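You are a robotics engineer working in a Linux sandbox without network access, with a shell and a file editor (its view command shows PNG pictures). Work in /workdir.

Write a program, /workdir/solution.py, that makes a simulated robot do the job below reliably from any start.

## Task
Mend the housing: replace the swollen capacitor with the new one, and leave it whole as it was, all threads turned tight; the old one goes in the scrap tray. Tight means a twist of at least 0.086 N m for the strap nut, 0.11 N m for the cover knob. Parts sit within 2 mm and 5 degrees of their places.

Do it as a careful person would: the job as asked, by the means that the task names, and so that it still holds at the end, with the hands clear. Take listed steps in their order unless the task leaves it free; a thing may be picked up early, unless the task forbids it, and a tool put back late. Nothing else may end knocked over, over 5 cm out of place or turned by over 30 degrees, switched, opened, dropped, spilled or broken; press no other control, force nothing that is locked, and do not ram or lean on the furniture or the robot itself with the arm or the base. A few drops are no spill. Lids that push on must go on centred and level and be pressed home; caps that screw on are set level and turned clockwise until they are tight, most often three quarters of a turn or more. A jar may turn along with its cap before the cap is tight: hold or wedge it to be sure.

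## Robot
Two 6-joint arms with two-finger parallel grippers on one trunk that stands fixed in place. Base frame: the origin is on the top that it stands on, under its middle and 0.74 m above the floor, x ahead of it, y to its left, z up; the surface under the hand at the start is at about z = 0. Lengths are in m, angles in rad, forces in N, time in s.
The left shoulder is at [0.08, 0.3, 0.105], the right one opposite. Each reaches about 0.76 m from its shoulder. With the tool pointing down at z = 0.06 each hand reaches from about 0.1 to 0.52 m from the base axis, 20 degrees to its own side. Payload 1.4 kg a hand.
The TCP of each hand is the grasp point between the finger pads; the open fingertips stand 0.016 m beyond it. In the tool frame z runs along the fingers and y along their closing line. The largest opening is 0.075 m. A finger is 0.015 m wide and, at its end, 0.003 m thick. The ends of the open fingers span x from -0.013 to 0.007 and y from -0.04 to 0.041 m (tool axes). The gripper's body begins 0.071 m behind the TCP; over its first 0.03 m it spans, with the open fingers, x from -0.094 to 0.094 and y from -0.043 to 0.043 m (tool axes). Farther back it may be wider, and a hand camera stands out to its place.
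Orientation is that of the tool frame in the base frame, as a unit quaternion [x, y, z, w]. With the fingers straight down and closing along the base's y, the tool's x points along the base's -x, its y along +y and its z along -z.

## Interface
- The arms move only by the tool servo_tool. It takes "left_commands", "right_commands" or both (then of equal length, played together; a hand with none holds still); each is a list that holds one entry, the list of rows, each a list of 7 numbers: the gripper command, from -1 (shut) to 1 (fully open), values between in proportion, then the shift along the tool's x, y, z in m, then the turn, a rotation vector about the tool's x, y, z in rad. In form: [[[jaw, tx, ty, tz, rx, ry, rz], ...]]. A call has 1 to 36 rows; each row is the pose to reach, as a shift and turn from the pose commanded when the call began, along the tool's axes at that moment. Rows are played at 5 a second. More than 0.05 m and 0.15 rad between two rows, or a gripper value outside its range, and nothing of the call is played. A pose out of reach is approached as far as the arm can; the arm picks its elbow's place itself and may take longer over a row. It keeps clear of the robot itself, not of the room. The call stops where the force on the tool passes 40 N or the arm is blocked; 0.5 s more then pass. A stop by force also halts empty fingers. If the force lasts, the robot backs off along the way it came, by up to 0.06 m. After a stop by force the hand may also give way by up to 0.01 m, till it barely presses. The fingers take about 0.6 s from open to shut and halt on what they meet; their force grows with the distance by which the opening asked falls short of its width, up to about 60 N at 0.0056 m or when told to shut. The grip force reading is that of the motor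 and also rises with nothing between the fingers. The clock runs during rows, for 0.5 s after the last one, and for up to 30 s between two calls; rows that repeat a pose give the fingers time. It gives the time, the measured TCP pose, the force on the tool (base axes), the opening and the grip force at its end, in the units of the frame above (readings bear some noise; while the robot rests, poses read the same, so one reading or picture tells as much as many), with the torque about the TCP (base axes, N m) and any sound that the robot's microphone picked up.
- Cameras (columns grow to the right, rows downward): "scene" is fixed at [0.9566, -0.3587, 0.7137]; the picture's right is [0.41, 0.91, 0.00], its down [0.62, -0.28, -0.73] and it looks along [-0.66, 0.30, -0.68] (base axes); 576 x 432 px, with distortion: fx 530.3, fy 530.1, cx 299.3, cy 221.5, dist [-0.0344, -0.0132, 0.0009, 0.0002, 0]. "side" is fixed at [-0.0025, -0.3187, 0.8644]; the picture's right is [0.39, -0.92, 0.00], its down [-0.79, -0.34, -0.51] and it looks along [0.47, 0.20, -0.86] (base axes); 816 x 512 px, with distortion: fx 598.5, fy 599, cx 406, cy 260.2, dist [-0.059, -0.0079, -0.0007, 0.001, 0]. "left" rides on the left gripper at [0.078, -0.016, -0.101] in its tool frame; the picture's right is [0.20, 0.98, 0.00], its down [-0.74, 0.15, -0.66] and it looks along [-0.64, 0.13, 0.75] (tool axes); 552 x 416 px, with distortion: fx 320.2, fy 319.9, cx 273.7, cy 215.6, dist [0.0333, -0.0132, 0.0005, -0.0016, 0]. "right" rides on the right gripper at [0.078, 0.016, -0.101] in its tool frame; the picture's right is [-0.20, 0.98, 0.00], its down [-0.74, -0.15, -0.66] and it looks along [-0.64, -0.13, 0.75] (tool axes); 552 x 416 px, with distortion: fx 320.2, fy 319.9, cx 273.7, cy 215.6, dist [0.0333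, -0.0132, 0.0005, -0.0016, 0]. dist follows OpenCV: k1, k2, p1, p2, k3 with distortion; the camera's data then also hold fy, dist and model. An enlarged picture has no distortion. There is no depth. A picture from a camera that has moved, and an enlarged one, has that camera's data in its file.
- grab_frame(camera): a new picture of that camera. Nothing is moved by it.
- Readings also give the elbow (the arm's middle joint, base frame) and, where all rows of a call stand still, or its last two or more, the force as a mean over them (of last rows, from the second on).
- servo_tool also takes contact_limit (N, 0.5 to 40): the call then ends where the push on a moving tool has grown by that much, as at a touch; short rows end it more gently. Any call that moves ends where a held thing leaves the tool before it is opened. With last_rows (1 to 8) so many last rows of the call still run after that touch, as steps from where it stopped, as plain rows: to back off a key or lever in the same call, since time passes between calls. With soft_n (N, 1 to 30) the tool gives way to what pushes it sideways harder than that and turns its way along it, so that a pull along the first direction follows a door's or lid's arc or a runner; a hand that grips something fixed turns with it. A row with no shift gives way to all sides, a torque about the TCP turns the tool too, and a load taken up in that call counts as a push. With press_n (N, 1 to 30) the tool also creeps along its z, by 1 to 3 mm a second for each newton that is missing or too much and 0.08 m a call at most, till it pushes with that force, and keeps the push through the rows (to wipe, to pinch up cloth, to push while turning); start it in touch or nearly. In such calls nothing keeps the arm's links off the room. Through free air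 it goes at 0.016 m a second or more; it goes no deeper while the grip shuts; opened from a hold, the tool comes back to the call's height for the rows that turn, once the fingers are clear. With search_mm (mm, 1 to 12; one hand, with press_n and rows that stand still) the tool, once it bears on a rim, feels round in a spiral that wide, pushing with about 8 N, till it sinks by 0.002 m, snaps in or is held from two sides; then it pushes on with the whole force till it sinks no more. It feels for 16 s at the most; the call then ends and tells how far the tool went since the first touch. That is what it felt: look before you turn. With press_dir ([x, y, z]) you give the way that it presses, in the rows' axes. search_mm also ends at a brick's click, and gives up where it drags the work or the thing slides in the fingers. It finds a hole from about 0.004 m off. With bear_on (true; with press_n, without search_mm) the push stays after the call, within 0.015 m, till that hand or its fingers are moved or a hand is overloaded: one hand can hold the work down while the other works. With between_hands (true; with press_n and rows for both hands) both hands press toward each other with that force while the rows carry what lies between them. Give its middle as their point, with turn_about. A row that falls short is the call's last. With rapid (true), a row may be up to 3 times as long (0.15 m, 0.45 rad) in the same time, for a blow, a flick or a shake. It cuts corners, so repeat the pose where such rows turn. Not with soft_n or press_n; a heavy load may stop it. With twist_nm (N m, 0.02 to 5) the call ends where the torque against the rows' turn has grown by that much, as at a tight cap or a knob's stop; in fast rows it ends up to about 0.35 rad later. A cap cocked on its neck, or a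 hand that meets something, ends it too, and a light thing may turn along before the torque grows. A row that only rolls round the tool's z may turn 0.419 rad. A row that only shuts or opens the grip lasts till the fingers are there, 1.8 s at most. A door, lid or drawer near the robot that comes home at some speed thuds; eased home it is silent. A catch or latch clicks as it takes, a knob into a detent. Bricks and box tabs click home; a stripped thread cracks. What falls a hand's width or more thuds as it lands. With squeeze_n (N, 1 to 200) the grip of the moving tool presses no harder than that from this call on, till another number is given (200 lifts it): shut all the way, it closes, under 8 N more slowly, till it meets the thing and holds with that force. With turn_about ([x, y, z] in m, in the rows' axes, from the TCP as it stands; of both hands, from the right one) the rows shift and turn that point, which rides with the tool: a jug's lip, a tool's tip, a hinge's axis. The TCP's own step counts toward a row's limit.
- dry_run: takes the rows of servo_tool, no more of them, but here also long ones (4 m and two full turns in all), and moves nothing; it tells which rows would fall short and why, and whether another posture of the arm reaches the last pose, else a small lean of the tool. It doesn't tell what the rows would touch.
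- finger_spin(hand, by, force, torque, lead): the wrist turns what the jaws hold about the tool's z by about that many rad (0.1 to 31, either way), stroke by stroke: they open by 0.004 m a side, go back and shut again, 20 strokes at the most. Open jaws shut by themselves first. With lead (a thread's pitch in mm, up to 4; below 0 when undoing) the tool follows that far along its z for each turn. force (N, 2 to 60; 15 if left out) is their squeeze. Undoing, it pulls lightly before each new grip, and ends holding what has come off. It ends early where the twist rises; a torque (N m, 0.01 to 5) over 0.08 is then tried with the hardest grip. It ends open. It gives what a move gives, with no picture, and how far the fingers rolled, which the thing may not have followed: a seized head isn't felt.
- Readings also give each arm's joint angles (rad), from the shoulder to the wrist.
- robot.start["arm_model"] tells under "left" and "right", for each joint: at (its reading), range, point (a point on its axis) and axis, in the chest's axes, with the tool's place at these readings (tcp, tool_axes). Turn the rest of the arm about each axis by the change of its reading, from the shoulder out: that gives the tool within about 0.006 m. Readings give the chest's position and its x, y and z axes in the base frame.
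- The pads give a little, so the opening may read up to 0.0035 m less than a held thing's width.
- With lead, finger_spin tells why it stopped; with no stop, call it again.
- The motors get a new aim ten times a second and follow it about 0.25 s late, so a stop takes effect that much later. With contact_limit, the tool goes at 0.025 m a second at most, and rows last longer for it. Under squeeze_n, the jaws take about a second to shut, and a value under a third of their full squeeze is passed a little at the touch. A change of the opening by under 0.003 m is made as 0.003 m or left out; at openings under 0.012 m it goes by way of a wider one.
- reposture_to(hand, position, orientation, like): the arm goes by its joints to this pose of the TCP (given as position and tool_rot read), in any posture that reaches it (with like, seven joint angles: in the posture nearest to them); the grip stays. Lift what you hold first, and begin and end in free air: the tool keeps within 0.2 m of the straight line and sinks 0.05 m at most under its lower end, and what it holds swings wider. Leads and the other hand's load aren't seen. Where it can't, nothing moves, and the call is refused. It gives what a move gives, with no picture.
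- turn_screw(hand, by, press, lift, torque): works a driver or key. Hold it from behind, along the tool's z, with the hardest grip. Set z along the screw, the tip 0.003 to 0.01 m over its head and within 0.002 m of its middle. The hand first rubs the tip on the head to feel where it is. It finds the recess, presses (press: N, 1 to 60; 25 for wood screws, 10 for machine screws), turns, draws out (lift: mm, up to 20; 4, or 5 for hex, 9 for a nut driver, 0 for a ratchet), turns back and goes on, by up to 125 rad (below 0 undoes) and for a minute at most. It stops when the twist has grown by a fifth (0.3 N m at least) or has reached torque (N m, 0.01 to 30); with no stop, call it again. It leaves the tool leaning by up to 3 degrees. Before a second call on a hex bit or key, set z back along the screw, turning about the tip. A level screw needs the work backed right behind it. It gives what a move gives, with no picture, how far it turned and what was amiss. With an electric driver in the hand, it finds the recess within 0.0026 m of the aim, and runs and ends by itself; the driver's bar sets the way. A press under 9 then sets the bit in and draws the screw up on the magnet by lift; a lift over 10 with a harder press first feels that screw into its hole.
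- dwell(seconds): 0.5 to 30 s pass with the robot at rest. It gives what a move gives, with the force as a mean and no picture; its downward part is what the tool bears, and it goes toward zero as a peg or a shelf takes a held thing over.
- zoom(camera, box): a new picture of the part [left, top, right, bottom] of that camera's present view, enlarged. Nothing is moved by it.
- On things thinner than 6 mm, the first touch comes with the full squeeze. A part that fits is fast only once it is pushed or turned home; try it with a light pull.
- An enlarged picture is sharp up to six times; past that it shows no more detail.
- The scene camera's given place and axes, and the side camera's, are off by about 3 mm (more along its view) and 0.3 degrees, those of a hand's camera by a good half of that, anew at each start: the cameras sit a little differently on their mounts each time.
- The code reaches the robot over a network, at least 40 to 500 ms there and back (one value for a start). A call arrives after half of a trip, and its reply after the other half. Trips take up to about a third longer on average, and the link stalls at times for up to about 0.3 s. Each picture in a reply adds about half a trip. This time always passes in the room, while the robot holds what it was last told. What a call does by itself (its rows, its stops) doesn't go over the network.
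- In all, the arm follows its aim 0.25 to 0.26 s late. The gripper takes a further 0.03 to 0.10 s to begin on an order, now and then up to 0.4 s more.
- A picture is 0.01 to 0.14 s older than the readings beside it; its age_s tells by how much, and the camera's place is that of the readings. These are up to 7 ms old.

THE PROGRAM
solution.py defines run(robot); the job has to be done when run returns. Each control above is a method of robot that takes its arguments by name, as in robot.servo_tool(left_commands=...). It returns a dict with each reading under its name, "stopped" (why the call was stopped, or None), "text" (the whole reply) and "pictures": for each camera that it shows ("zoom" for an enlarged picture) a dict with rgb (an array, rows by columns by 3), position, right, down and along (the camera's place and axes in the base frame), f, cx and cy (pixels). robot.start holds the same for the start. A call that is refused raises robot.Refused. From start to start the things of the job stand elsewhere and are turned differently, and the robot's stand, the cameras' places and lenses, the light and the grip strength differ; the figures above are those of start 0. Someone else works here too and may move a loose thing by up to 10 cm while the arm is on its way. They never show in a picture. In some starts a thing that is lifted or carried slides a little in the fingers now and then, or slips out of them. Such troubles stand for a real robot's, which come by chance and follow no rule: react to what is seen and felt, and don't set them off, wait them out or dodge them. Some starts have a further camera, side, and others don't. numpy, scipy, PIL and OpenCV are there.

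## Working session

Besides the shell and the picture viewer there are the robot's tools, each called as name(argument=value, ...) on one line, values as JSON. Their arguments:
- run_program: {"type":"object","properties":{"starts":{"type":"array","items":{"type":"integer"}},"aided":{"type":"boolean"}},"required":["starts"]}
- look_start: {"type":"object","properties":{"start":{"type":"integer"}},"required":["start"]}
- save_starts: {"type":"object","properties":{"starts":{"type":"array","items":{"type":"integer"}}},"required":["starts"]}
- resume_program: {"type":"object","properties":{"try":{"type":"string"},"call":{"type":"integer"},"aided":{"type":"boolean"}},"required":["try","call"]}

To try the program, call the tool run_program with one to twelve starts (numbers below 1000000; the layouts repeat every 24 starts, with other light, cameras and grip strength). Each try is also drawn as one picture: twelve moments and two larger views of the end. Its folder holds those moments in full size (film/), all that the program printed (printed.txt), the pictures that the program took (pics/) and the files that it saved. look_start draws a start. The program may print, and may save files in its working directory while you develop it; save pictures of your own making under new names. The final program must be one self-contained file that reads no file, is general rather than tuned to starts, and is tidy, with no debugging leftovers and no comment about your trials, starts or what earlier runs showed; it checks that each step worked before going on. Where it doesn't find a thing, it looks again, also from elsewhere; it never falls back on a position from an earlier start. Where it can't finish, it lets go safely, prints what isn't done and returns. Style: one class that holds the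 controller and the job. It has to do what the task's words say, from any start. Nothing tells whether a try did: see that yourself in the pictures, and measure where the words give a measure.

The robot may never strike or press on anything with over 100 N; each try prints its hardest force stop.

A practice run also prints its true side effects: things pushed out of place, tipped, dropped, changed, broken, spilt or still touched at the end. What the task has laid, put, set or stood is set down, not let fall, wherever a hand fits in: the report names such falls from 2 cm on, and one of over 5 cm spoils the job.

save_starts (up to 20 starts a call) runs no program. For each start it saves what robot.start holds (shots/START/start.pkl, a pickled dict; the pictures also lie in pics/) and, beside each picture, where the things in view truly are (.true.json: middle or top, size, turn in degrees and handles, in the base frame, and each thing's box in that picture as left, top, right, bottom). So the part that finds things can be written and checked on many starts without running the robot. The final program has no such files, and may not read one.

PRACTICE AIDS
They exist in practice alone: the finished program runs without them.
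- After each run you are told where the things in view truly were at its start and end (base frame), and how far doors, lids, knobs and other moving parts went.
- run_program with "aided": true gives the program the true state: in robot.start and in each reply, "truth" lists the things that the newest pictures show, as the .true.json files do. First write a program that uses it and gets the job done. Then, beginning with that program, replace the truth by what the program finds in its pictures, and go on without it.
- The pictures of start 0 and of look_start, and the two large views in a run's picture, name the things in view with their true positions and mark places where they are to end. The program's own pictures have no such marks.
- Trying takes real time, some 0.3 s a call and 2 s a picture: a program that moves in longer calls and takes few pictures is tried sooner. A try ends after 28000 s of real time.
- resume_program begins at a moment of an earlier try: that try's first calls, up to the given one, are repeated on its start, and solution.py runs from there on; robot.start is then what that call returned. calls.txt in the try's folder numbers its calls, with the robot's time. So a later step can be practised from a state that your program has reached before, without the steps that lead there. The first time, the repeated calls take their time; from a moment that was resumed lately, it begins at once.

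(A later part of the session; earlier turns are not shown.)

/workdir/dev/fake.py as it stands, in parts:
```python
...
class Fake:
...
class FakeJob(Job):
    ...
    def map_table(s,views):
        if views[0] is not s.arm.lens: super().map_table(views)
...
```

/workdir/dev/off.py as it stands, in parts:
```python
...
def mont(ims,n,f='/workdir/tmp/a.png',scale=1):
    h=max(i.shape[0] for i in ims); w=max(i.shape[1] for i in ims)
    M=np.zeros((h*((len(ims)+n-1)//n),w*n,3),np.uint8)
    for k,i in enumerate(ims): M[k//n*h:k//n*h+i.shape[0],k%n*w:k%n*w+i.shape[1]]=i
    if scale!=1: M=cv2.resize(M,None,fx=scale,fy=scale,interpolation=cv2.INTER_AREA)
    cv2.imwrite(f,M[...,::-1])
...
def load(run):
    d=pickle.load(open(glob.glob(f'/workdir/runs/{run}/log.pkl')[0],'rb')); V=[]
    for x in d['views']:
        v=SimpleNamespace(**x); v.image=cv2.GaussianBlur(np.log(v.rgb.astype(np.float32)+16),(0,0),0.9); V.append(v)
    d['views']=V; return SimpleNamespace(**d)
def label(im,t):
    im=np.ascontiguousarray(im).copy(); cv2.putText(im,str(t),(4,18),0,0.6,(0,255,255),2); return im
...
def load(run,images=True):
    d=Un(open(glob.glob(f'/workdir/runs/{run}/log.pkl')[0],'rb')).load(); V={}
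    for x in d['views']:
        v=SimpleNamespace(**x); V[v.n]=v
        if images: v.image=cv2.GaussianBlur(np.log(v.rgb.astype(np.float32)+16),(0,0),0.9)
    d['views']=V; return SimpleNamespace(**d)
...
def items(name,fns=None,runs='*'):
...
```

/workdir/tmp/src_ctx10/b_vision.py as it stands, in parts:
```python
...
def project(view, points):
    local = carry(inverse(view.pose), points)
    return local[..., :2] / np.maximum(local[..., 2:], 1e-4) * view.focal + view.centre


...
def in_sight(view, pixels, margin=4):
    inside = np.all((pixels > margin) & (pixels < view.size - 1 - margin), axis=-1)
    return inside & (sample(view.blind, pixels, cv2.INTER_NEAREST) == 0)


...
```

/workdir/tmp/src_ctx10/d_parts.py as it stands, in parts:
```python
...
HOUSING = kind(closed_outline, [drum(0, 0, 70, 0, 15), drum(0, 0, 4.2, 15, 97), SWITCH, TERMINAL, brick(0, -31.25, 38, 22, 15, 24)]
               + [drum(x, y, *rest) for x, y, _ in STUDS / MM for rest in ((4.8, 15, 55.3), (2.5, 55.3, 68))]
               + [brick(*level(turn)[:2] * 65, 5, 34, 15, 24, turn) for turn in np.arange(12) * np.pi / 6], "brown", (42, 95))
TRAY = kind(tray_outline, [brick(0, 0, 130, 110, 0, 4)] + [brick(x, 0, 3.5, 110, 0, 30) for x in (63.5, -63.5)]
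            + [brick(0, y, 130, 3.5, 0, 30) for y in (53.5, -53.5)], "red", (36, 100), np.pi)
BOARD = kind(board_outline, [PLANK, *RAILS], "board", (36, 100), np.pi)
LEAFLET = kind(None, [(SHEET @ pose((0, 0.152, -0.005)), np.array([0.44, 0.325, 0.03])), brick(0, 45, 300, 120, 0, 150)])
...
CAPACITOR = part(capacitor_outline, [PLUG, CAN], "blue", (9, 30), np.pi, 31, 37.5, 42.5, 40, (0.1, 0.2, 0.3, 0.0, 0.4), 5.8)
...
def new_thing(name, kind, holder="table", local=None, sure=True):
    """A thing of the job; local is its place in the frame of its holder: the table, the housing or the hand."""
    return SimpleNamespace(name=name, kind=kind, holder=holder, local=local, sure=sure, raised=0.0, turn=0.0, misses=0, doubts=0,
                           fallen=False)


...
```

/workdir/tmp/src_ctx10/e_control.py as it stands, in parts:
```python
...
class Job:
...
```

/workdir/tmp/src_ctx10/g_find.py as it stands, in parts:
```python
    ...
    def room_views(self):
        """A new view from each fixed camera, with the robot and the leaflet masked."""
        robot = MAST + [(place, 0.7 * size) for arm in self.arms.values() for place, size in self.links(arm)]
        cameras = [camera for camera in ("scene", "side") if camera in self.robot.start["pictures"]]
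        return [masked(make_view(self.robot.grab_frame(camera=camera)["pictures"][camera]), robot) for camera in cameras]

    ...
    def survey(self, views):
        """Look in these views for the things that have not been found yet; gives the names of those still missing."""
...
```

```bash
cd /workdir; sed -e 's/  */ /g' runs/044_start131/trace.txt | cut -c1-130 | head -60; echo; sed -e 's/  */ /g' runs/044_start132/trace.txt | cut -c1-130 | head -60
```

```text
0 0 == STEP 0 find the things real 0
2 0 == STEP 1 choose an arm real 9
3 11 == STEP 2 measure the housing real 12
6 16 find_camera sup 0.96 n84 v1
7 16 sight_housing housing d[2.7 2.1 0. ] r[ 0. 0. -0.1] sup 0.65 n111 v2 err[ 8. 6. -1.] mis 6
9 19 sight_housing housing d[ 0.8 -1.7 0. ] r[0. 0. 0.6] sup 0.99 n127 v3 err[ 8. 5. -1.] mis 31
11 24 sight_housing housing d[-0.2 -1.3 0. ] r[ 0. 0. -0.7] sup 0.84 n135 v4 err[ 8. 3. -1.] mis 4
13 27 sight_housing housing d[ 1.1 -1.5 0. ] r[0. 0. 0.] sup 0.88 n138 v5 err[ 9. 2. -1.] mis 8
13 27 == STEP 3 find the new capacitor real 23
17 34 sight_flat board d[-4.8 11.1 0. ] r[ 0. 0. -2.8] sup 0.73 n214 v6 err[0. 1. 0.]
18 34 make_out new capacitor d[-10.4 22.1 19.8] r[89.8 19. 17.1] sup 1.00 n138 v7 err[ 1. 1. -2.] tilt 91/90
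18 34 spot new capacitor d[-10.4 22.1 19.8] r[89.8 19. 17.1] err[ 1. 1. -2.] tilt 91/90
18 34 == STEP 4 stand the new capacitor ready real 28
25 44 sight new capacitor d[0.1 0.2 0.6] r[ 0. -1. 0.4] sup 1.00 n120 v8 err[ 1. 1. -1.] tilt 91/90
27 46 sight new capacitor d[ 0.2 -0.8 -0.7] r[-0.3 -0.4 0.5] sup 0.87 n120 v9 err[ 2. 0. -1.] tilt 91/90
30 49 grasp new capacitor lean 28 r 545
31 51 gap 37.2/37.5
35 55 sight_held new capacitor d[-0.9 0.4 -0.6] r[-0.1 0.3 0.3] sup 1.00 n79 v10
37 77 sight_held new capacitor d[ 0.1 0. -0. ] r[-0. -0.4 0.1] sup 1.00 n79 v11
39 80 press 4 -> -0.7 off [ 1.1 -2.3] F [-0.6 2.4 6.5] <genexpr>
39 80 release new capacitor table [153.9 84.6 8.8] tilt 88
43 84 sight new capacitor d[-1.7 1.7 0.2] r[2.1 0.5 0.1] sup 1.00 n120 v12 err[11. 4. -1.] tilt 91/90
46 86 sight new capacitor d[1. 0.2 0.3] r[0. 0. 0.2] sup 1.00 n120 v13 err[12. 5. -1.] tilt 91/90
48 88 sight new capacitor d[-0.8 -0.9 0. ] r[-0.1 -0. 0. ] sup 1.00 n120 v14 err[11. 4. -1.] tilt 91/90
51 91 grasp new capacitor lean 28 r 254
52 93 gap 37.3/37.5
54 95 sight_held new capacitor d[-1.5 0.1 0.1] r[-0. -0.4 -0.1] sup 1.00 n78 v15
56 113 sight_held new capacitor d[-0.2 0.1 0.3] r[-0. -0.1 -0.1] sup 1.00 n77 v16
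58 116 press 4 -> -0.8 off [ 1.2 -1.2] F [-1.8 2.1 4.8] <genexpr>
58 116 release new capacitor table [154. 85.4 9. ] tilt 89
62 120 sight new capacitor d[-1.1 1.4 0.2] r[ 1.4 0.1 -0.5] sup 1.00 n120 v17 err[10. 4. -1.] tilt 91/90
65 122 sight new capacitor d[ 0.7 0. -0.2] r[ 0. -0. 0.1] sup 1.00 n120 v18 err[11. 4. -1.] tilt 91/90
67 124 sight new capacitor d[ 0.2 -0.5 0.3] r[-0.2 -0. 0.3] sup 1.00 n120 v19 err[11. 3. -1.] tilt 90/90
71 128 grasp new capacitor lean 28 r 255
72 130 gap 37.3/37.5
74 132 sight_held new capacitor d[-1.1 0.2 0.3] r[-0. -0.2 -0. ] sup 1.00 n71 v20
76 150 sight_held new capacitor d[ 0. -0.1 -0.1] r[-0. 0. -0.] sup 1.00 n71 v21
78 153 press 4 -> -0.8 off [ 0.5 -2.7] F [0.1 0.5 7.5] <genexpr>
78 153 release new capacitor table [153.2 84.3 9.1] tilt 90
82 157 sight new capacitor d[-1.1 1.5 0.5] r[1.1 0.1 0. ] sup 1.00 n120 v22 err[10. 4. -1.] tilt 91/90
85 159 sight new capacitor d[ 0.4 0.1 -0.2] r[ 0.1 -0.1 0.1] sup 1.00 n120 v23 err[11. 4. -1.] tilt 91/90
87 161 sight new capacitor d[-0.5 -0.6 0.2] r[-0. 0.3 -0.2] sup 1.00 n120 v24 err[10. 3. -1.] tilt 91/90
91 165 grasp new capacitor lean 28 r 252
92 167 gap 37.3/37.5
94 169 sight_held new capacitor d[-1.4 0.2 1.1] r[-0. -1.3 -0. ] sup 1.00 n64 v25
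96 186 sight_held new capacitor d[-0.3 0.1 0.5] r[ 0. -0.3 -0. ] sup 1.00 n66 v26
98 189 press 4 -> -1.4 off [ 2.1 -2.3] F [0.8 0. 5.5] <genexpr>
98 189 release new capacitor table [154.9 84.1 8.4] tilt 89
102 193 sight new capacitor d[-1.5 2.2 1.1] r[1.6 0.2 0. ] sup 1.00 n120 v27 err[10. 4. -1.] tilt 91/90
105 195 sight new capacitor d[ 0.3 -0.5 0. ] r[ 0. -0. 0.1] sup 1.00 n120 v28 err[10. 4. -1.] tilt 91/90
107 197 sight new capacitor d[ 0.2 -0.3 0. ] r[-0.1 -0. 0.1] sup 1.00 n120 v29 err[10. 4. -1.] tilt 90/90
111 201 grasp new capacitor lean 28 r 256
112 203 gap 37.3/37.5
114 205 sight_held new capacitor d[-0.9 0. 0.2] r[-0. -0.1 -0. ] sup 1.00 n78 v30
116 221 sight_held new capacitor d[-0.2 0.1 0.5] r[-0. -0.3 -0.1] sup 1.00 n78 v31
118 224 press 4 -> -0.7 off [ 0.8 -3.9] F [-0.9 -2.1 7. ] <genexpr>
118 224 release new capacitor table [153.9 82.6 9. ] tilt 89
122 227 sight new capacitor d[-1. 1.8 0.2] r[ 1.8 0. -0. ] sup 1.00 n120 v32 err[11. 4. -1.] tilt 91/90
125 230 sight new capacitor d[-0.3 -0.2 0.3] r[ 0. -0. -0.] sup 1.00 n120 v33 err[11. 4. -1.] tilt 91/90
127 232 sight new capacitor d[-0.4 -0.8 -0.2] r[-0.2 -0.1 0. ] sup 1.00 n120 v34 err[10. 3. -1.] tilt 90/90

0 0 == STEP 0 find the things real 0
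2 0 == STEP 1 choose an arm real 8
3 11 == STEP 2 measure the housing real 11
6 15 find_camera sup 0.97 n84 v1
7 15 sight_housing housing d[ 0.2 -4.4 0. ] r[ 0. 0. -0.] sup 0.98 n133 v2 err[ 7. 11. -1.] mis 2
9 19 sight_housing housing d[-0.5 -0.9 0. ] r[0. 0. 0.2] sup 0.97 n126 v3 err[ 7. 10. -1.] mis 2
11 25 sight_housing housing d[-0.5 -0.4 0. ] r[ 0. 0. -0.] sup 0.95 n131 v4 err[ 6. 10. -1.] mis 0
13 28 sight_housing housing d[ 0.5 -0.6 0. ] r[0. 0. 0.1] sup 0.97 n118 v5 err[ 7. 9. -1.] mis 1
13 28 == STEP 3 find the new capacitor real 22
17 33 sight_flat board d[11.5 8.7 0. ] r[0. 0. 1.2] sup 0.75 n222 v6 err[11. 11. 0.]
22 42 make_out new capacitor d[-13.5 -2.9 19.6] r[-83.9 38. -36.8] sup 1.00 n119 v8 err[11. 10. -1.] tilt 90/90
22 42 spot new capacitor d[-13.5 -2.9 19.6] r[-83.9 38. -36.8] err[11. 10. -1.] tilt 90/90
22 42 == STEP 4 stand the new capacitor ready real 30
30 54 sight new capacitor d[ 0. -0.2 -0. ] r[0.6 0.1 0.2] sup 0.99 n138 v9 err[11. 10. -1.] tilt 90/90
33 58 sight new capacitor d[-0.4 -0.2 -0.1] r[ 0.1 -0.5 0.4] sup 0.93 n138 v10 err[11. 10. -1.] tilt 89/90
41 69 grasp new capacitor lean 28 r 551
44 73 gap 36.0/37.0
47 76 sight_held new capacitor d[0.4 0.4 0.5] r[-0. -1.5 0. ] sup 0.99 n73 v11
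49 89 sight_held new capacitor d[ 0.5 -0.3 -1.1] r[-0. 0.7 -0.1] sup 0.95 n73 v12
51 92 press 4 -> -6.4 off [ 1.5 -0.6] F [-0.1 0.7 -0.3] <genexpr>
52 94 press 9 -> -9.7 off [ 0.4 -1.5] F [ 0. 0.5 -0.2] <genexpr>
53 95 press 14 -> -16.2 off [ 0.6 -1.1] F [0.6 0. 1.4] <genexpr>
54 97 !! Mishap the new capacitor did not come to rest on the table @ prepare>stand_up>set_down
59 103 sight_held new capacitor d[ 0.1 -0. -0.2] r[0. 0.2 0. ] sup 0.96 n74 v13
61 107 press 4 -> -6.1 off [0.8 1.5] F [-0.7 0.2 0.2] <genexpr>
62 108 press 9 -> -10.0 off [-0.5 -0.5] F [-0.5 1. -0.2] <genexpr>
63 110 press 14 -> -14.4 off [1. 0.8] F [-0.8 0.1 -0.5] <genexpr>
64 112 !! Mishap the new capacitor did not come to rest on the table @ prepare>stand_up>set_down
69 119 sight_held new capacitor d[ 0.1 -0.1 0. ] r[-0. 0.1 0.1] sup 0.96 n72 v14
71 122 press 4 -> -5.1 off [2.5 0.8] F [0.9 1.4 0.8] <genexpr>
72 124 press 9 -> -11.5 off [2.4 0.4] F [-0.2 0.2 -0.8] <genexpr>
73 125 press 14 -> -14.7 off [1.9 0.2] F [-2.1 -0.3 -0.3] <genexpr>
74 127 !! Mishap the new capacitor did not come to rest on the table @ prepare>stand_up>set_down
79 134 sight_held new capacitor d[-0.1 0. 0.2] r[-0. -0.1 -0. ] sup 0.96 n74 v15
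81 138 press 4 -> -6.4 off [1.6 0.6] F [-0.8 -0.2 0.3] <genexpr>
82 139 press 9 -> -10.6 off [1.4 0.5] F [-2.3 -1.2 0.6] <genexpr>
83 140 press 14 -> -14.9 off [1.6 0.9] F [2.4 0.2 1.2] <genexpr>
84 142 !! Mishap the new capacitor did not come to rest on the table @ prepare>stand_up>set_down
89 149 sight_held new capacitor d[ 0.2 0. -0.3] r[-0. 0.2 0.1] sup 0.91 n74 v16
91 153 press 4 -> -4.0 off [0.4 0.2] F [ 0.3 -0.2 0.1] <genexpr>
92 154 press 9 -> -9.2 off [-0.6 -0.3] F [-0.5 0.5 0.2] <genexpr>
93 156 press 14 -> -14.5 off [-0.5 -0.6] F [-4.5 -1.5 -0.9] <genexpr>
94 157 !! Mishap the new capacitor did not come to rest on the table @ prepare>stand_up>set_down
99 166 sight_held new capacitor d[-0.3 0.3 0.6] r[-0. -0.7 0. ] sup 0.89 n73 v17
101 170 press 4 -> -3.1 off [ 0.6 -0.6] F [-0.8 -0.6 -0.4] <genexpr>
102 171 press 9 -> -8.2 off [ 1. -0.3] F [0.9 0.4 0.2] <genexpr>
103 173 press 14 -> -13.7 off [-0.6 -0.8] F [ 0.8 -0.5 0.6] <genexpr>
104 174 !! Mishap the new capacitor did not come to rest on the table @ prepare>stand_up>set_down
109 183 sight_held new capacitor d[ 0.2 -0.3 -0.2] r[-0. 0.4 0. ] sup 0.96 n74 v18
111 187 press 4 -> -4.7 off [1.1 0. ] F [1.1 0. 0.2] <genexpr>
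112 188 press 9 -> -10.7 off [1. 0.4] F [-0.5 0.1 1.3] <genexpr>
113 189 press 14 -> -15.1 off [0.6 0.3] F [-0.1 -0.4 0.5] <genexpr>
114 191 !! Mishap the new capacitor did not come to rest on the table @ prepare>stand_up>set_down
119 199 sight_held new capacitor d[ 0.3 0. -0.5] r[-0. 0.4 0. ] sup 0.92 n74 v19
121 203 press 4 -> -4.5 off [ 0.4 -1.2] F [-0.4 0. 0.4] <genexpr>
122 204 press 9 -> -9.8 off [ 0.5 -0.6] F [ 0.4 0.3 -0.6] <genexpr>
123 205 press 14 -> -14.1 off [ 1.2 -0.1] F [-0.7 0.5 0.7] <genexpr>
124 207 !! Mishap the new capacitor did not come to rest on the table @ prepare>stand_up>set_down
129 218 sight_held new capacitor d[-0. -0. 0.1] r[-0. -0.2 0.1] sup 0.99 n72 v20
131 221 press 4 -> -5.2 off [1.1 0.6] F [-1.1 -0.1 0.7] <genexpr>
```

View /workdir/runs/044_start132/film.png

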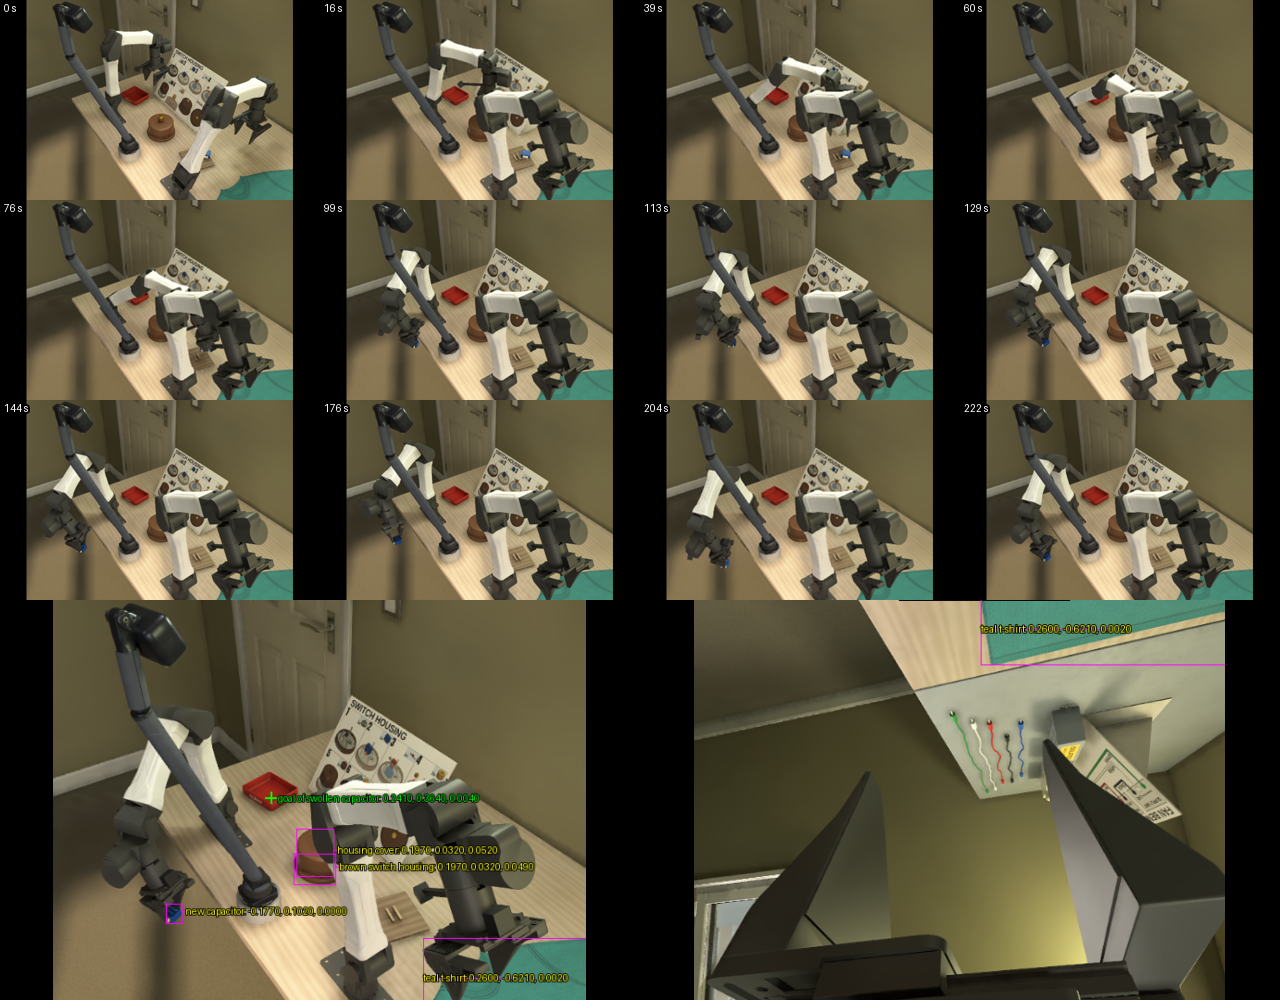

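```bash
cd /workdir; cat tmp/sv.py; ls tmp/*.py | tr '\n' ' '; grep -n "def tint" -A32 src/b_vision.py; grep -n "^COLOURS" -B2 -A16 src/b_vision.py
```

```text
exec(open('/workdir/dev/fake.py').read().split("if __name__")[0])
N={'housing':'brown switch housing','tray':'scrap tray','board':'spares board','new capacitor':'new capacitor','leaflet':'switch housing leaflet'}
for a in sys.argv[1:]:
    k=int(a.rstrip('n')); 
    r=Fake(k); 
    if a.endswith('n'): r.start['pictures'].pop('side',None)
    j=Job(r); T=truths(k); t0=time.time(); j.survey(j.room_views()); out=[]
    for n,tn in N.items():
        if n not in j.things: out.append(n[:3]+' MISSING'+('' if tn in T else '(hid)')); continue
        if tn not in T: out.append(n[:3]+'?'); continue
        t=j.things[n]; m=j.middle(t) if n!='leaflet' else carry(t.local@SHEET,[0,.15,0]); e=np.linalg.norm((m-T[tn]['centre'])[:2])*1e3
        if e>(25 if n in('new capacitor','leaflet') else 12): out.append('%s %.0f'%(n[:3],e))
    print(a,len(r.start['pictures']),'%.0fs'%(time.time()-t0),out,flush=True)
tmp/bd.py tmp/c.py tmp/cal.py tmp/cat.py tmp/cfg.py tmp/ck.py tmp/e.py tmp/e1.py tmp/e2.py tmp/e3.py tmp/e4.py tmp/e5.py tmp/e7.py tmp/ed.py tmp/f1.py tmp/f2.py tmp/g1.py tmp/g2.py tmp/h1.py tmp/i1.py tmp/i2.py tmp/i3.py tmp/i4.py tmp/k1.py tmp/k2.py tmp/k3.py tmp/k4.py tmp/k5.py tmp/m24.py tmp/mk_items.py tmp/mont.py tmp/n1.py tmp/n2.py tmp/n3.py tmp/o1.py tmp/o10.py tmp/o2.py tmp/o3.py tmp/o4.py tmp/o5.py tmp/o6.py tmp/o7.py tmp/o8.py tmp/o9.py tmp/q.py tmp/r1.py tmp/s.py tmp/sv.py tmp/t.py tmp/t1.py tmp/t10.py tmp/t11.py tmp/t2.py tmp/t3.py tmp/t4.py tmp/t5.py tmp/t6.py tmp/t7.py tmp/t8.py tmp/t9.py tmp/w1.py tmp/w2.py tmp/w3.py 268:def tint(view, colour):
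269-    """Which pixels have this colour."""
270-    if not hasattr(view, "tones"):
271-        tones = np.dstack([view.image[..., ::2] - view.image[..., 1:2], view.image.mean(-1)])
272-        wood = tones[(np.abs(tones[..., :2] - WOOD) < (0.08, 0.1)).all(-1) & (tones[..., 2] > 4.3)]
273-        wood = wood[wood[:, 2] >= np.percentile(wood[:, 2], 40)] if len(wood) > 5000 else np.array([[*WOOD, 5.1]])
274-        view.tones = tones - np.median(wood, axis=0)
275-    low, high = np.array(COLOURS[colour]).T
276-    return ((view.tones > low) & (view.tones < high)).all(-1).astype(np.float32)
277-
278-
279-def spot_values(view, values, points, offsets):
280-    """The values at these offsets (m) across the line of sight from each point; 0 where they are not seen."""
281-    depth = carry(inverse(view.pose), points)[:, 2].clip(0.01)
282-    pixels = project(view, points)[:, None] + offsets * (view.focal[0] / depth)[:, None, None]
283-    seen = in_sight(view, pixels, 1) & (depth > 0.05)[:, None]
284-    return sample(values, pixels) * seen
285-
286-
287-def blob_scores(view, colour, points, inner, outer):
288-    """How well a patch of this colour, between the two radii in size, fits round each point."""
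289-    circle = np.array([level(angle)[:2] for angle in np.arange(12) * np.pi / 6])
290-    offsets = np.vstack([circle[::2] * 0.45 * inner, circle * inner, circle * outer])
291-    values = cv2.blur(tint(view, colour), (3, 3)) - 0.15
292-    return spot_values(view, values, points, offsets) @ np.r_[[1 / 18] * 18, [-1 / 12] * 12]
293-
294-
295-def peaks(points, scores, apart, least, count):
296-    """The indices of the best scores whose points lie this far apart."""
297-    scores, found = scores.copy(), []
298-    while len(found) < count and scores.max() > least:
299-        found.append(scores.argmax())
300-        scores[np.linalg.norm(points[:, :2] - points[found[-1], :2], axis=1) < apart] = -np.inf
260-# Ranges of log(red / green), log(blue / green) and log brightness, all relative to the table's wood.
261-WOOD = np.array([0.11, -0.25])
262:COLOURS = {"wood": ((-0.045, 0.07), (-0.1, 0.07), (-0.38, 0.6)), "board": ((0.015, 0.1), (-0.13, -0.01), (-0.7, 0.1)),
263-           "brown": ((0.1, 0.35), (-0.27, 0.06), (-1.4, 0.1)), "brass": ((-0.2, 0.5), (-3, -0.28), (-3, 1)),
264-           "red": ((0.38, 3), (-0.7, 0.3), (-3, 1)), "blue": ((-3, -0.1), (0.3, 3), (-3, 1)),
265-           "soot": ((-0.2, 0.35), (-0.3, 0.3), (-3, -0.8))}
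266-
267-
268-def tint(view, colour):
269-    """Which pixels have this colour."""
270-    if not hasattr(view, "tones"):
271-        tones = np.dstack([view.image[..., ::2] - view.image[..., 1:2], view.image.mean(-1)])
272-        wood = tones[(np.abs(tones[..., :2] - WOOD) < (0.08, 0.1)).all(-1) & (tones[..., 2] > 4.3)]
273-        wood = wood[wood[:, 2] >= np.percentile(wood[:, 2], 40)] if len(wood) > 5000 else np.array([[*WOOD, 5.1]])
274-        view.tones = tones - np.median(wood, axis=0)
275-    low, high = np.array(COLOURS[colour]).T
276-    return ((view.tones > low) & (view.tones < high)).all(-1).astype(np.float32)
277-
278-
```

```bash
cd /workdir; cat src/c_world.py; cat dev/fake.py | head -60
```

```text
# ------------------------------------------------------------------ solids and the robot's own shape

# A solid is a pose and a size: a radius for a ball, radius and height for a cylinder, or the three sides of a box.

def drum(x, y, radius, low, high):
    return pose(np.array([x, y, (low + high) / 2]) * MM), np.array([radius, high - low]) * MM


def brick(x, y, length, width, low, high, yaw=0.0):
    return upright(np.array([x, y, (low + high) / 2]) * MM, yaw), np.array([length, width, high - low]) * MM


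def grown(box, margin):
    return box[0], box[1] + 2 * margin


def distances(points, solid):
    place, size = solid
    local = (points - place[:3, 3]) @ place[:3, :3]
    if len(size) == 1:
        return np.linalg.norm(local, axis=1) - size[0]
    if len(size) == 2:
        beyond = np.c_[np.hypot(local[:, 0], local[:, 1]) - size[0], np.abs(local[:, 2]) - size[1] / 2]
    else:
        beyond = np.abs(local) - size / 2
    return np.linalg.norm(beyond.clip(0), axis=1) + beyond.max(1).clip(max=0)


def skin(solid, spacing):
    """Points on the surface of a solid."""
    place, size = solid
    half = size / 2 if len(size) == 3 else np.r_[size[0], size[0], size[-1] / len(size)]
    grid = np.stack(np.meshgrid(*(np.linspace(-1, 1, int(2 * side / spacing) + 2) for side in half)), -1).reshape(-1, 3)
    grid = grid[np.abs(grid).max(1) == 1]
    if len(size) < 3:
        curved = grid[:, :4 - len(size)]
        curved[:] = unit(curved) * np.abs(curved).max(1, keepdims=True)
    return carry(place, grid * half)


def clearance(points, solids, horizon=0.03):
    """The least distance from these points to the solids, as far as it is under the horizon."""
    low, high = points.min(0) - horizon, points.max(0) + horizon
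    least = horizon
    for place, size in solids:
        half = np.abs(place[:3, :3]) @ (size / 2 if len(size) == 3 else np.r_[size[0], size[0], size[-1] / len(size)])
        if (place[:3, 3] + half > low).all() and (place[:3, 3] - half < high).all():
            near = points[(np.abs(points - place[:3, 3]) < half + least).all(1)]
            least = min(least, distances(near, (place, size)).min(initial=least))
    return least


def grounded(points, solids):
    """Points of the table, raised onto those solids over them that are low enough to lie on."""
    heights = np.zeros(len(points))
    for solid in solids:
        top = solid[0][2, 3] + solid[1][-1] / 2
        if top < 0.016:
            heights = np.maximum(heights, top * (distances(points + (top - MM) * EZ, solid) < 0))
    return points + heights[:, None] * EZ


MAST = [drum(0, 0, 47, 0, 90), (pose((-0.075, 0, 0.34), rot(-EY * 0.26)), np.array([0.032, 0.6]))]
LINK = 0.05  # radius of the arm's links
FINGER = [(15.9, -6, 2.5), (-15.5, -32, 8), (-38, -55, 17), (-49, -96, 22), (-66, -96, 22)]  # z, back edge and thickness in mm


def finger_solids(gap):
    """Convex pieces that cover the fingers and the slide behind them, in the tool frame."""
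    pieces = [corners((-0.096, -0.06, -0.09), (-0.003, 0.06, -0.066))]
    for side in (1, -1):
        slabs = [np.array([[x * MM, side * (gap / 2 + depth * MM), z * MM] for x in (7, back) for depth in (0, thick)])
                 for z, back, thick in FINGER]
        pieces += [np.vstack(pair) for pair in zip(slabs, slabs[1:])]
    return pieces


def hand_skin(mount):
    """Points on the hand in the tool frame, each with the way in which it moves as the fingers open."""
    depths, backs, thicknesses = np.array(FINGER[::-1]).T
    levels = np.r_[np.arange(15.9, -22, -3), np.arange(-26, -64, -6)]
    finger = np.vstack([skin(brick((7 + back) / 2, thick / 2, 7 - back, thick, z, z), (3.5 if z > -22 else 8) * MM)
                        for z, back, thick in zip(levels, np.interp(levels, depths, backs), np.interp(levels, depths, thicknesses))])
    finger = np.unique(finger, axis=0)
    stalk = np.linspace((0, 0, -0.1), mount[:3, 3] - 0.012 * mount[:3, 2], 8)
    body = np.vstack([skin(brick(-44, 0, 104, 86, -90, -62), 14 * MM), skin(drum(-44, 0, 32, -150, -90), 20 * MM),
                      skin((mount @ pose((0, 0, -0.012)), np.full(3, 0.026)), 10 * MM), stalk + 0.008 * EZ])
    return np.vstack([np.c_[finger, np.ones(len(finger))], np.c_[finger * (1, -1, 1), -np.ones(len(finger))],
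                      np.c_[body, np.zeros(len(body))]])


def link_points(points):
    """Points along the arm, from above the shoulder to the wrist."""
    return np.vstack([np.linspace(points[1], points[2], 7)[2:], np.linspace(points[2], points[3], 7)[1:], points[4:]])


def finger_outline(gap):
    def shape(eye):
        parts = []
        for side in (1, -1):
            def at(x, depth, z):
                return np.array([x * MM, side * (gap / 2 + depth * MM), z * MM])
            parts.append(edge(at(6, 3.3, 11), at(6, 7.7, -13), side * EY, 1))
            parts.append(edge(at(5, 0.3, 15.9), at(5, 1.7, 15.9), EZ, 1, 0.4 * MM))
            if side * eye[1] < gap / 2 - 6 * MM:
                parts.append(edge(at(-7.9, 0, 12), at(-27.1, 0.5, -10), -side * EY, 1))
                parts.append(edge(at(4, 0, 14.6), at(-2.5, 0, 14.6), -side * EY, 1))
        return np.vstack(parts)
    return shape
"""kinematic stand-in for planning tests"""
exec(open('/workdir/dev/off.py').read()); exec(''.join(open(f).read() for f in sorted(glob.glob('/workdir/src/[e-y]_*.py'))))
class Fake:
    class Refused(Exception): pass
    def __init__(s,k,side=True):
        s.start=pickle.load(open(f'/workdir/shots/{k}/start.pkl','rb')); s.rd={a:b for a,b in s.start.items()}; s.cmd={}; s.n=0; s.turns={}
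        if not side: s.start['pictures'].pop('side')
    def grab_frame(s,camera): return s.start
    def dwell(s,seconds): return s.rd
    def servo_tool(s,left_commands=None,right_commands=None,**o):
        j=s.job; h='left' if left_commands else 'right'; rows=np.array((left_commands or right_commands)[0]); arm=j.arms[h]; s.n+=1
        q=np.array(s.rd[h+'_joint angles'])[JOINTS]; C=s.cmd.get(h,chain(arm,q)[0]); last=np.zeros(6); stop=None; tq=0; gap=s.rd[h+'_finger_gap']
        assert 1<=len(rows)<=36
        for r in rows:
            d=r[1:]-last; last=r[1:]; k=3 if o.get('rapid') else 1
            assert np.linalg.norm(d[:3])<=.05*k and np.linalg.norm(rotvec(rot(r[4:])@rot(r[4:]-d[3:]).T))<=.15*k,('row',d)
            want=(r[0]+1)*.0375; T=j.true_chain(q)[0]; near=None
            if j.held: near=j.held
            elif want<gap:
                c=[t for t in j.things.values() if hasattr(t.kind,'hold') and not(t.holder=='housing' and j.closed() and t.name not in('knob','cover'))]
                near=min(c,key=lambda t:np.linalg.norm(carry(j.place(t),[0,0,t.kind.hold if j.place(t)[2,2]>.99 else t.kind.middle[2]])-carry(T,[0,0,.012])),default=None)
            else: near=getattr(s,'near',None)
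            w=0
            if near:
                P=carry(inverse(T)@j.place(near),np.vstack([skin(x,.003) for x in near.kind.solids[-1:]])); P=P[(np.abs(P[:,0])<.009)&(np.abs(P[:,2]-.008)<.007)&(np.abs(P[:,1])<.04)]
                w=np.ptp(P[:,1])-.001 if len(P) else 0
                if j.place(near)[2,2]>.99 and np.linalg.norm(carry(j.place(near),near.kind.hold*EZ)-carry(T,[0,0,.012]))<.012: w=near.kind.width-.001
                if j.held: w=j.held.width
            s.near=near if want<w else None
            gap=max(want,min(w,gap))
            G=C@pose(r[1:4],rot(r[4:])); qc=solve_joints(arm,G,q,-.02)
            if qc is None: print('   SHORT'); continue
            q1=q+np.sign(qc-q)*(np.abs(qc-q)-SLACK).clip(0); T1=j.true_chain(q1)[0]; dz=0; t=s.near
            if t is not None:
                L=j.held.local if j.held else None
                if t.kind.pitch and (t.holder=='housing' or j.held and np.linalg.norm((T1@L)[:2,3]-j.home(t)[:2,3])<.004):
                    u=s.turns.get(t.name,0.); z=(T1@L)[2,3]-j.home(t)[2,3] if j.held else carry(T1,[0,0,.012])[2]-t.kind.hold-j.home(t)[2,3]
                    if u<6 or z<t.kind.rest+.0005: u+=wrap(facing(T1)-facing(T))/2/np.pi
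                    if u<-.01:
                        tq=.3; stop='twist' if 'twist_nm' in o else None; s.turns[t.name]=-.009; break
                    s.turns[t.name]=u=min(u,6); dz=u*t.kind.pitch-z
                    if u>=6: dz=max(dz,0)
                elif j.held:
                    P=T1@L; floor=.004 if j.in_tray(t) else 0
                    dz=max(0,floor-carry(P,t.kind.skin)[:,2].min())
                    if hasattr(t,'seat') and np.linalg.norm(P[:2,3]-j.home(t)[:2,3])<.004: dz=max(dz,j.home(t)[2,3]-P[2,3])
            if dz:
                q2=solve_joints(arm,shifted(chain(arm,q1)[0],dz*EZ),q1,-.02); q1=q1 if q2 is None else q2
            q=q1; s.rd['t']+=.2
        s.cmd[h]=G if not stop else chain(arm,q)[0]; a=np.zeros(7); a[JOINTS]=q
        s.rd=dict(s.rd,t=s.rd['t']+.9,stopped=stop,text='',heard='snap',**{h+'_wrist_torque':[0,0,tq],h+'_joint angles':a,h+'_position':chain(arm,q)[0][:3,3],h+'_finger_gap':gap})
        return s.rd
def true_place(t,kind):
    R=rot(EZ*t['yaw']*DEG)@rot(EX*t['tilt']*DEG); return pose(np.array(t['centre'])-R@kind.middle,R)
class FakeJob(Job):
    def __init__(s,k,side=True):
        r=Fake(k,side); r.job=s; super().__init__(r); s.T=truths(k); s.log=[]; s.t0=time.time(); s.looks=0
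    def look(s,*a): s.looks+=1; s.robot.rd['t']+=.6; return s.arm.lens
    def find_camera(s): return True
    def map_table(s,views):
```

save_starts(starts=[131,132,134,155,156,179,180])

```text
shots/131: start.pkl, pics/000_scene.true.json, pics/000_right.true.json, pics/000_left.true.json, pics/000_side.true.json
shots/132: start.pkl, pics/000_scene.true.json, pics/000_right.true.json, pics/000_left.true.json, pics/000_side.true.json
shots/134: start.pkl, pics/000_scene.true.json, pics/000_right.true.json, pics/000_left.true.json, pics/000_side.true.json
shots/155: start.pkl, pics/000_scene.true.json, pics/000_right.true.json, pics/000_left.true.json, pics/000_side.true.json
shots/156: start.pkl, pics/000_scene.true.json, pics/000_right.true.json, pics/000_left.true.json, pics/000_side.true.json
shots/179: start.pkl, pics/000_scene.true.json, pics/000_right.true.json, pics/000_left.true.json, pics/000_side.true.json
shots/180: start.pkl, pics/000_scene.true.json, pics/000_right.true.json, pics/000_left.true.json, pics/000_side.true.json
```

```bash
cd /workdir; cat > tmp/tb.py <<'E'
exec(open('/workdir/dev/fake.py').read().split("if __name__")[0])
import os
def surveyed(a):
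    k=int(a.rstrip('n')); r=Fake(k)
    if a.endswith('n'): r.start['pictures'].pop('side',None)
    j=Job(r); f=f'/workdir/tmp/svc/{a}.pkl'; os.makedirs('/workdir/tmp/svc',exist_ok=True)
    KN={'housing':HOUSING,'leaflet':LEAFLET,'tray':TRAY,'new capacitor':CAPACITOR,'board':BOARD}
    if os.path.exists(f):
        for n,l in pickle.load(open(f,'rb')).items(): j.things[n]=new_thing(n,KN[n],local=l)
    else:
        j.survey(j.room_views()); pickle.dump({n:t.local for n,t in j.things.items()},open(f,'wb'))
    return j
def topview(j,v):
    side=int(len(j.cells)**.5); px=project(v,j.cells); ok=in_sight(v,px,1)|1
    im=cv2.remap(v.rgb,px[:,0].reshape(side,side).astype(np.float32),px[:,1].reshape(side,side).astype(np.float32),cv2.INTER_LINEAR)
    c=cv2.findContours(j.bare.reshape(side,side).astype(np.uint8),cv2.RETR_EXTERNAL,cv2.CHAIN_APPROX_NONE)[0]; cv2.drawContours(im,c,-1,(0,255,0),1)
    for p in ((0,0),(.08,.3),(.08,-.3)):
        i=np.linalg.norm(j.cells[:,:2]-p,axis=1).argmin(); cv2.circle(im,(int(i%side),int(i//side)),2,(255,0,255),-1)
    return im
if __name__=='__main__':
    ims=[]
    for a in sys.argv[2:]:
        j=surveyed(a); V=j.room_views(); j.map_table(V)
        ims+=[label(topview(j,v),a) for v in V[:2]]+[np.zeros((281,281,3),np.uint8)]*(len(V)<2)
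    mont(ims,int(sys.argv[1]),scale=1)
E
python3 tmp/tb.py 6 131 132 155 156 179 180 11 12 35 36 134 8
```

```text
(no output)
```

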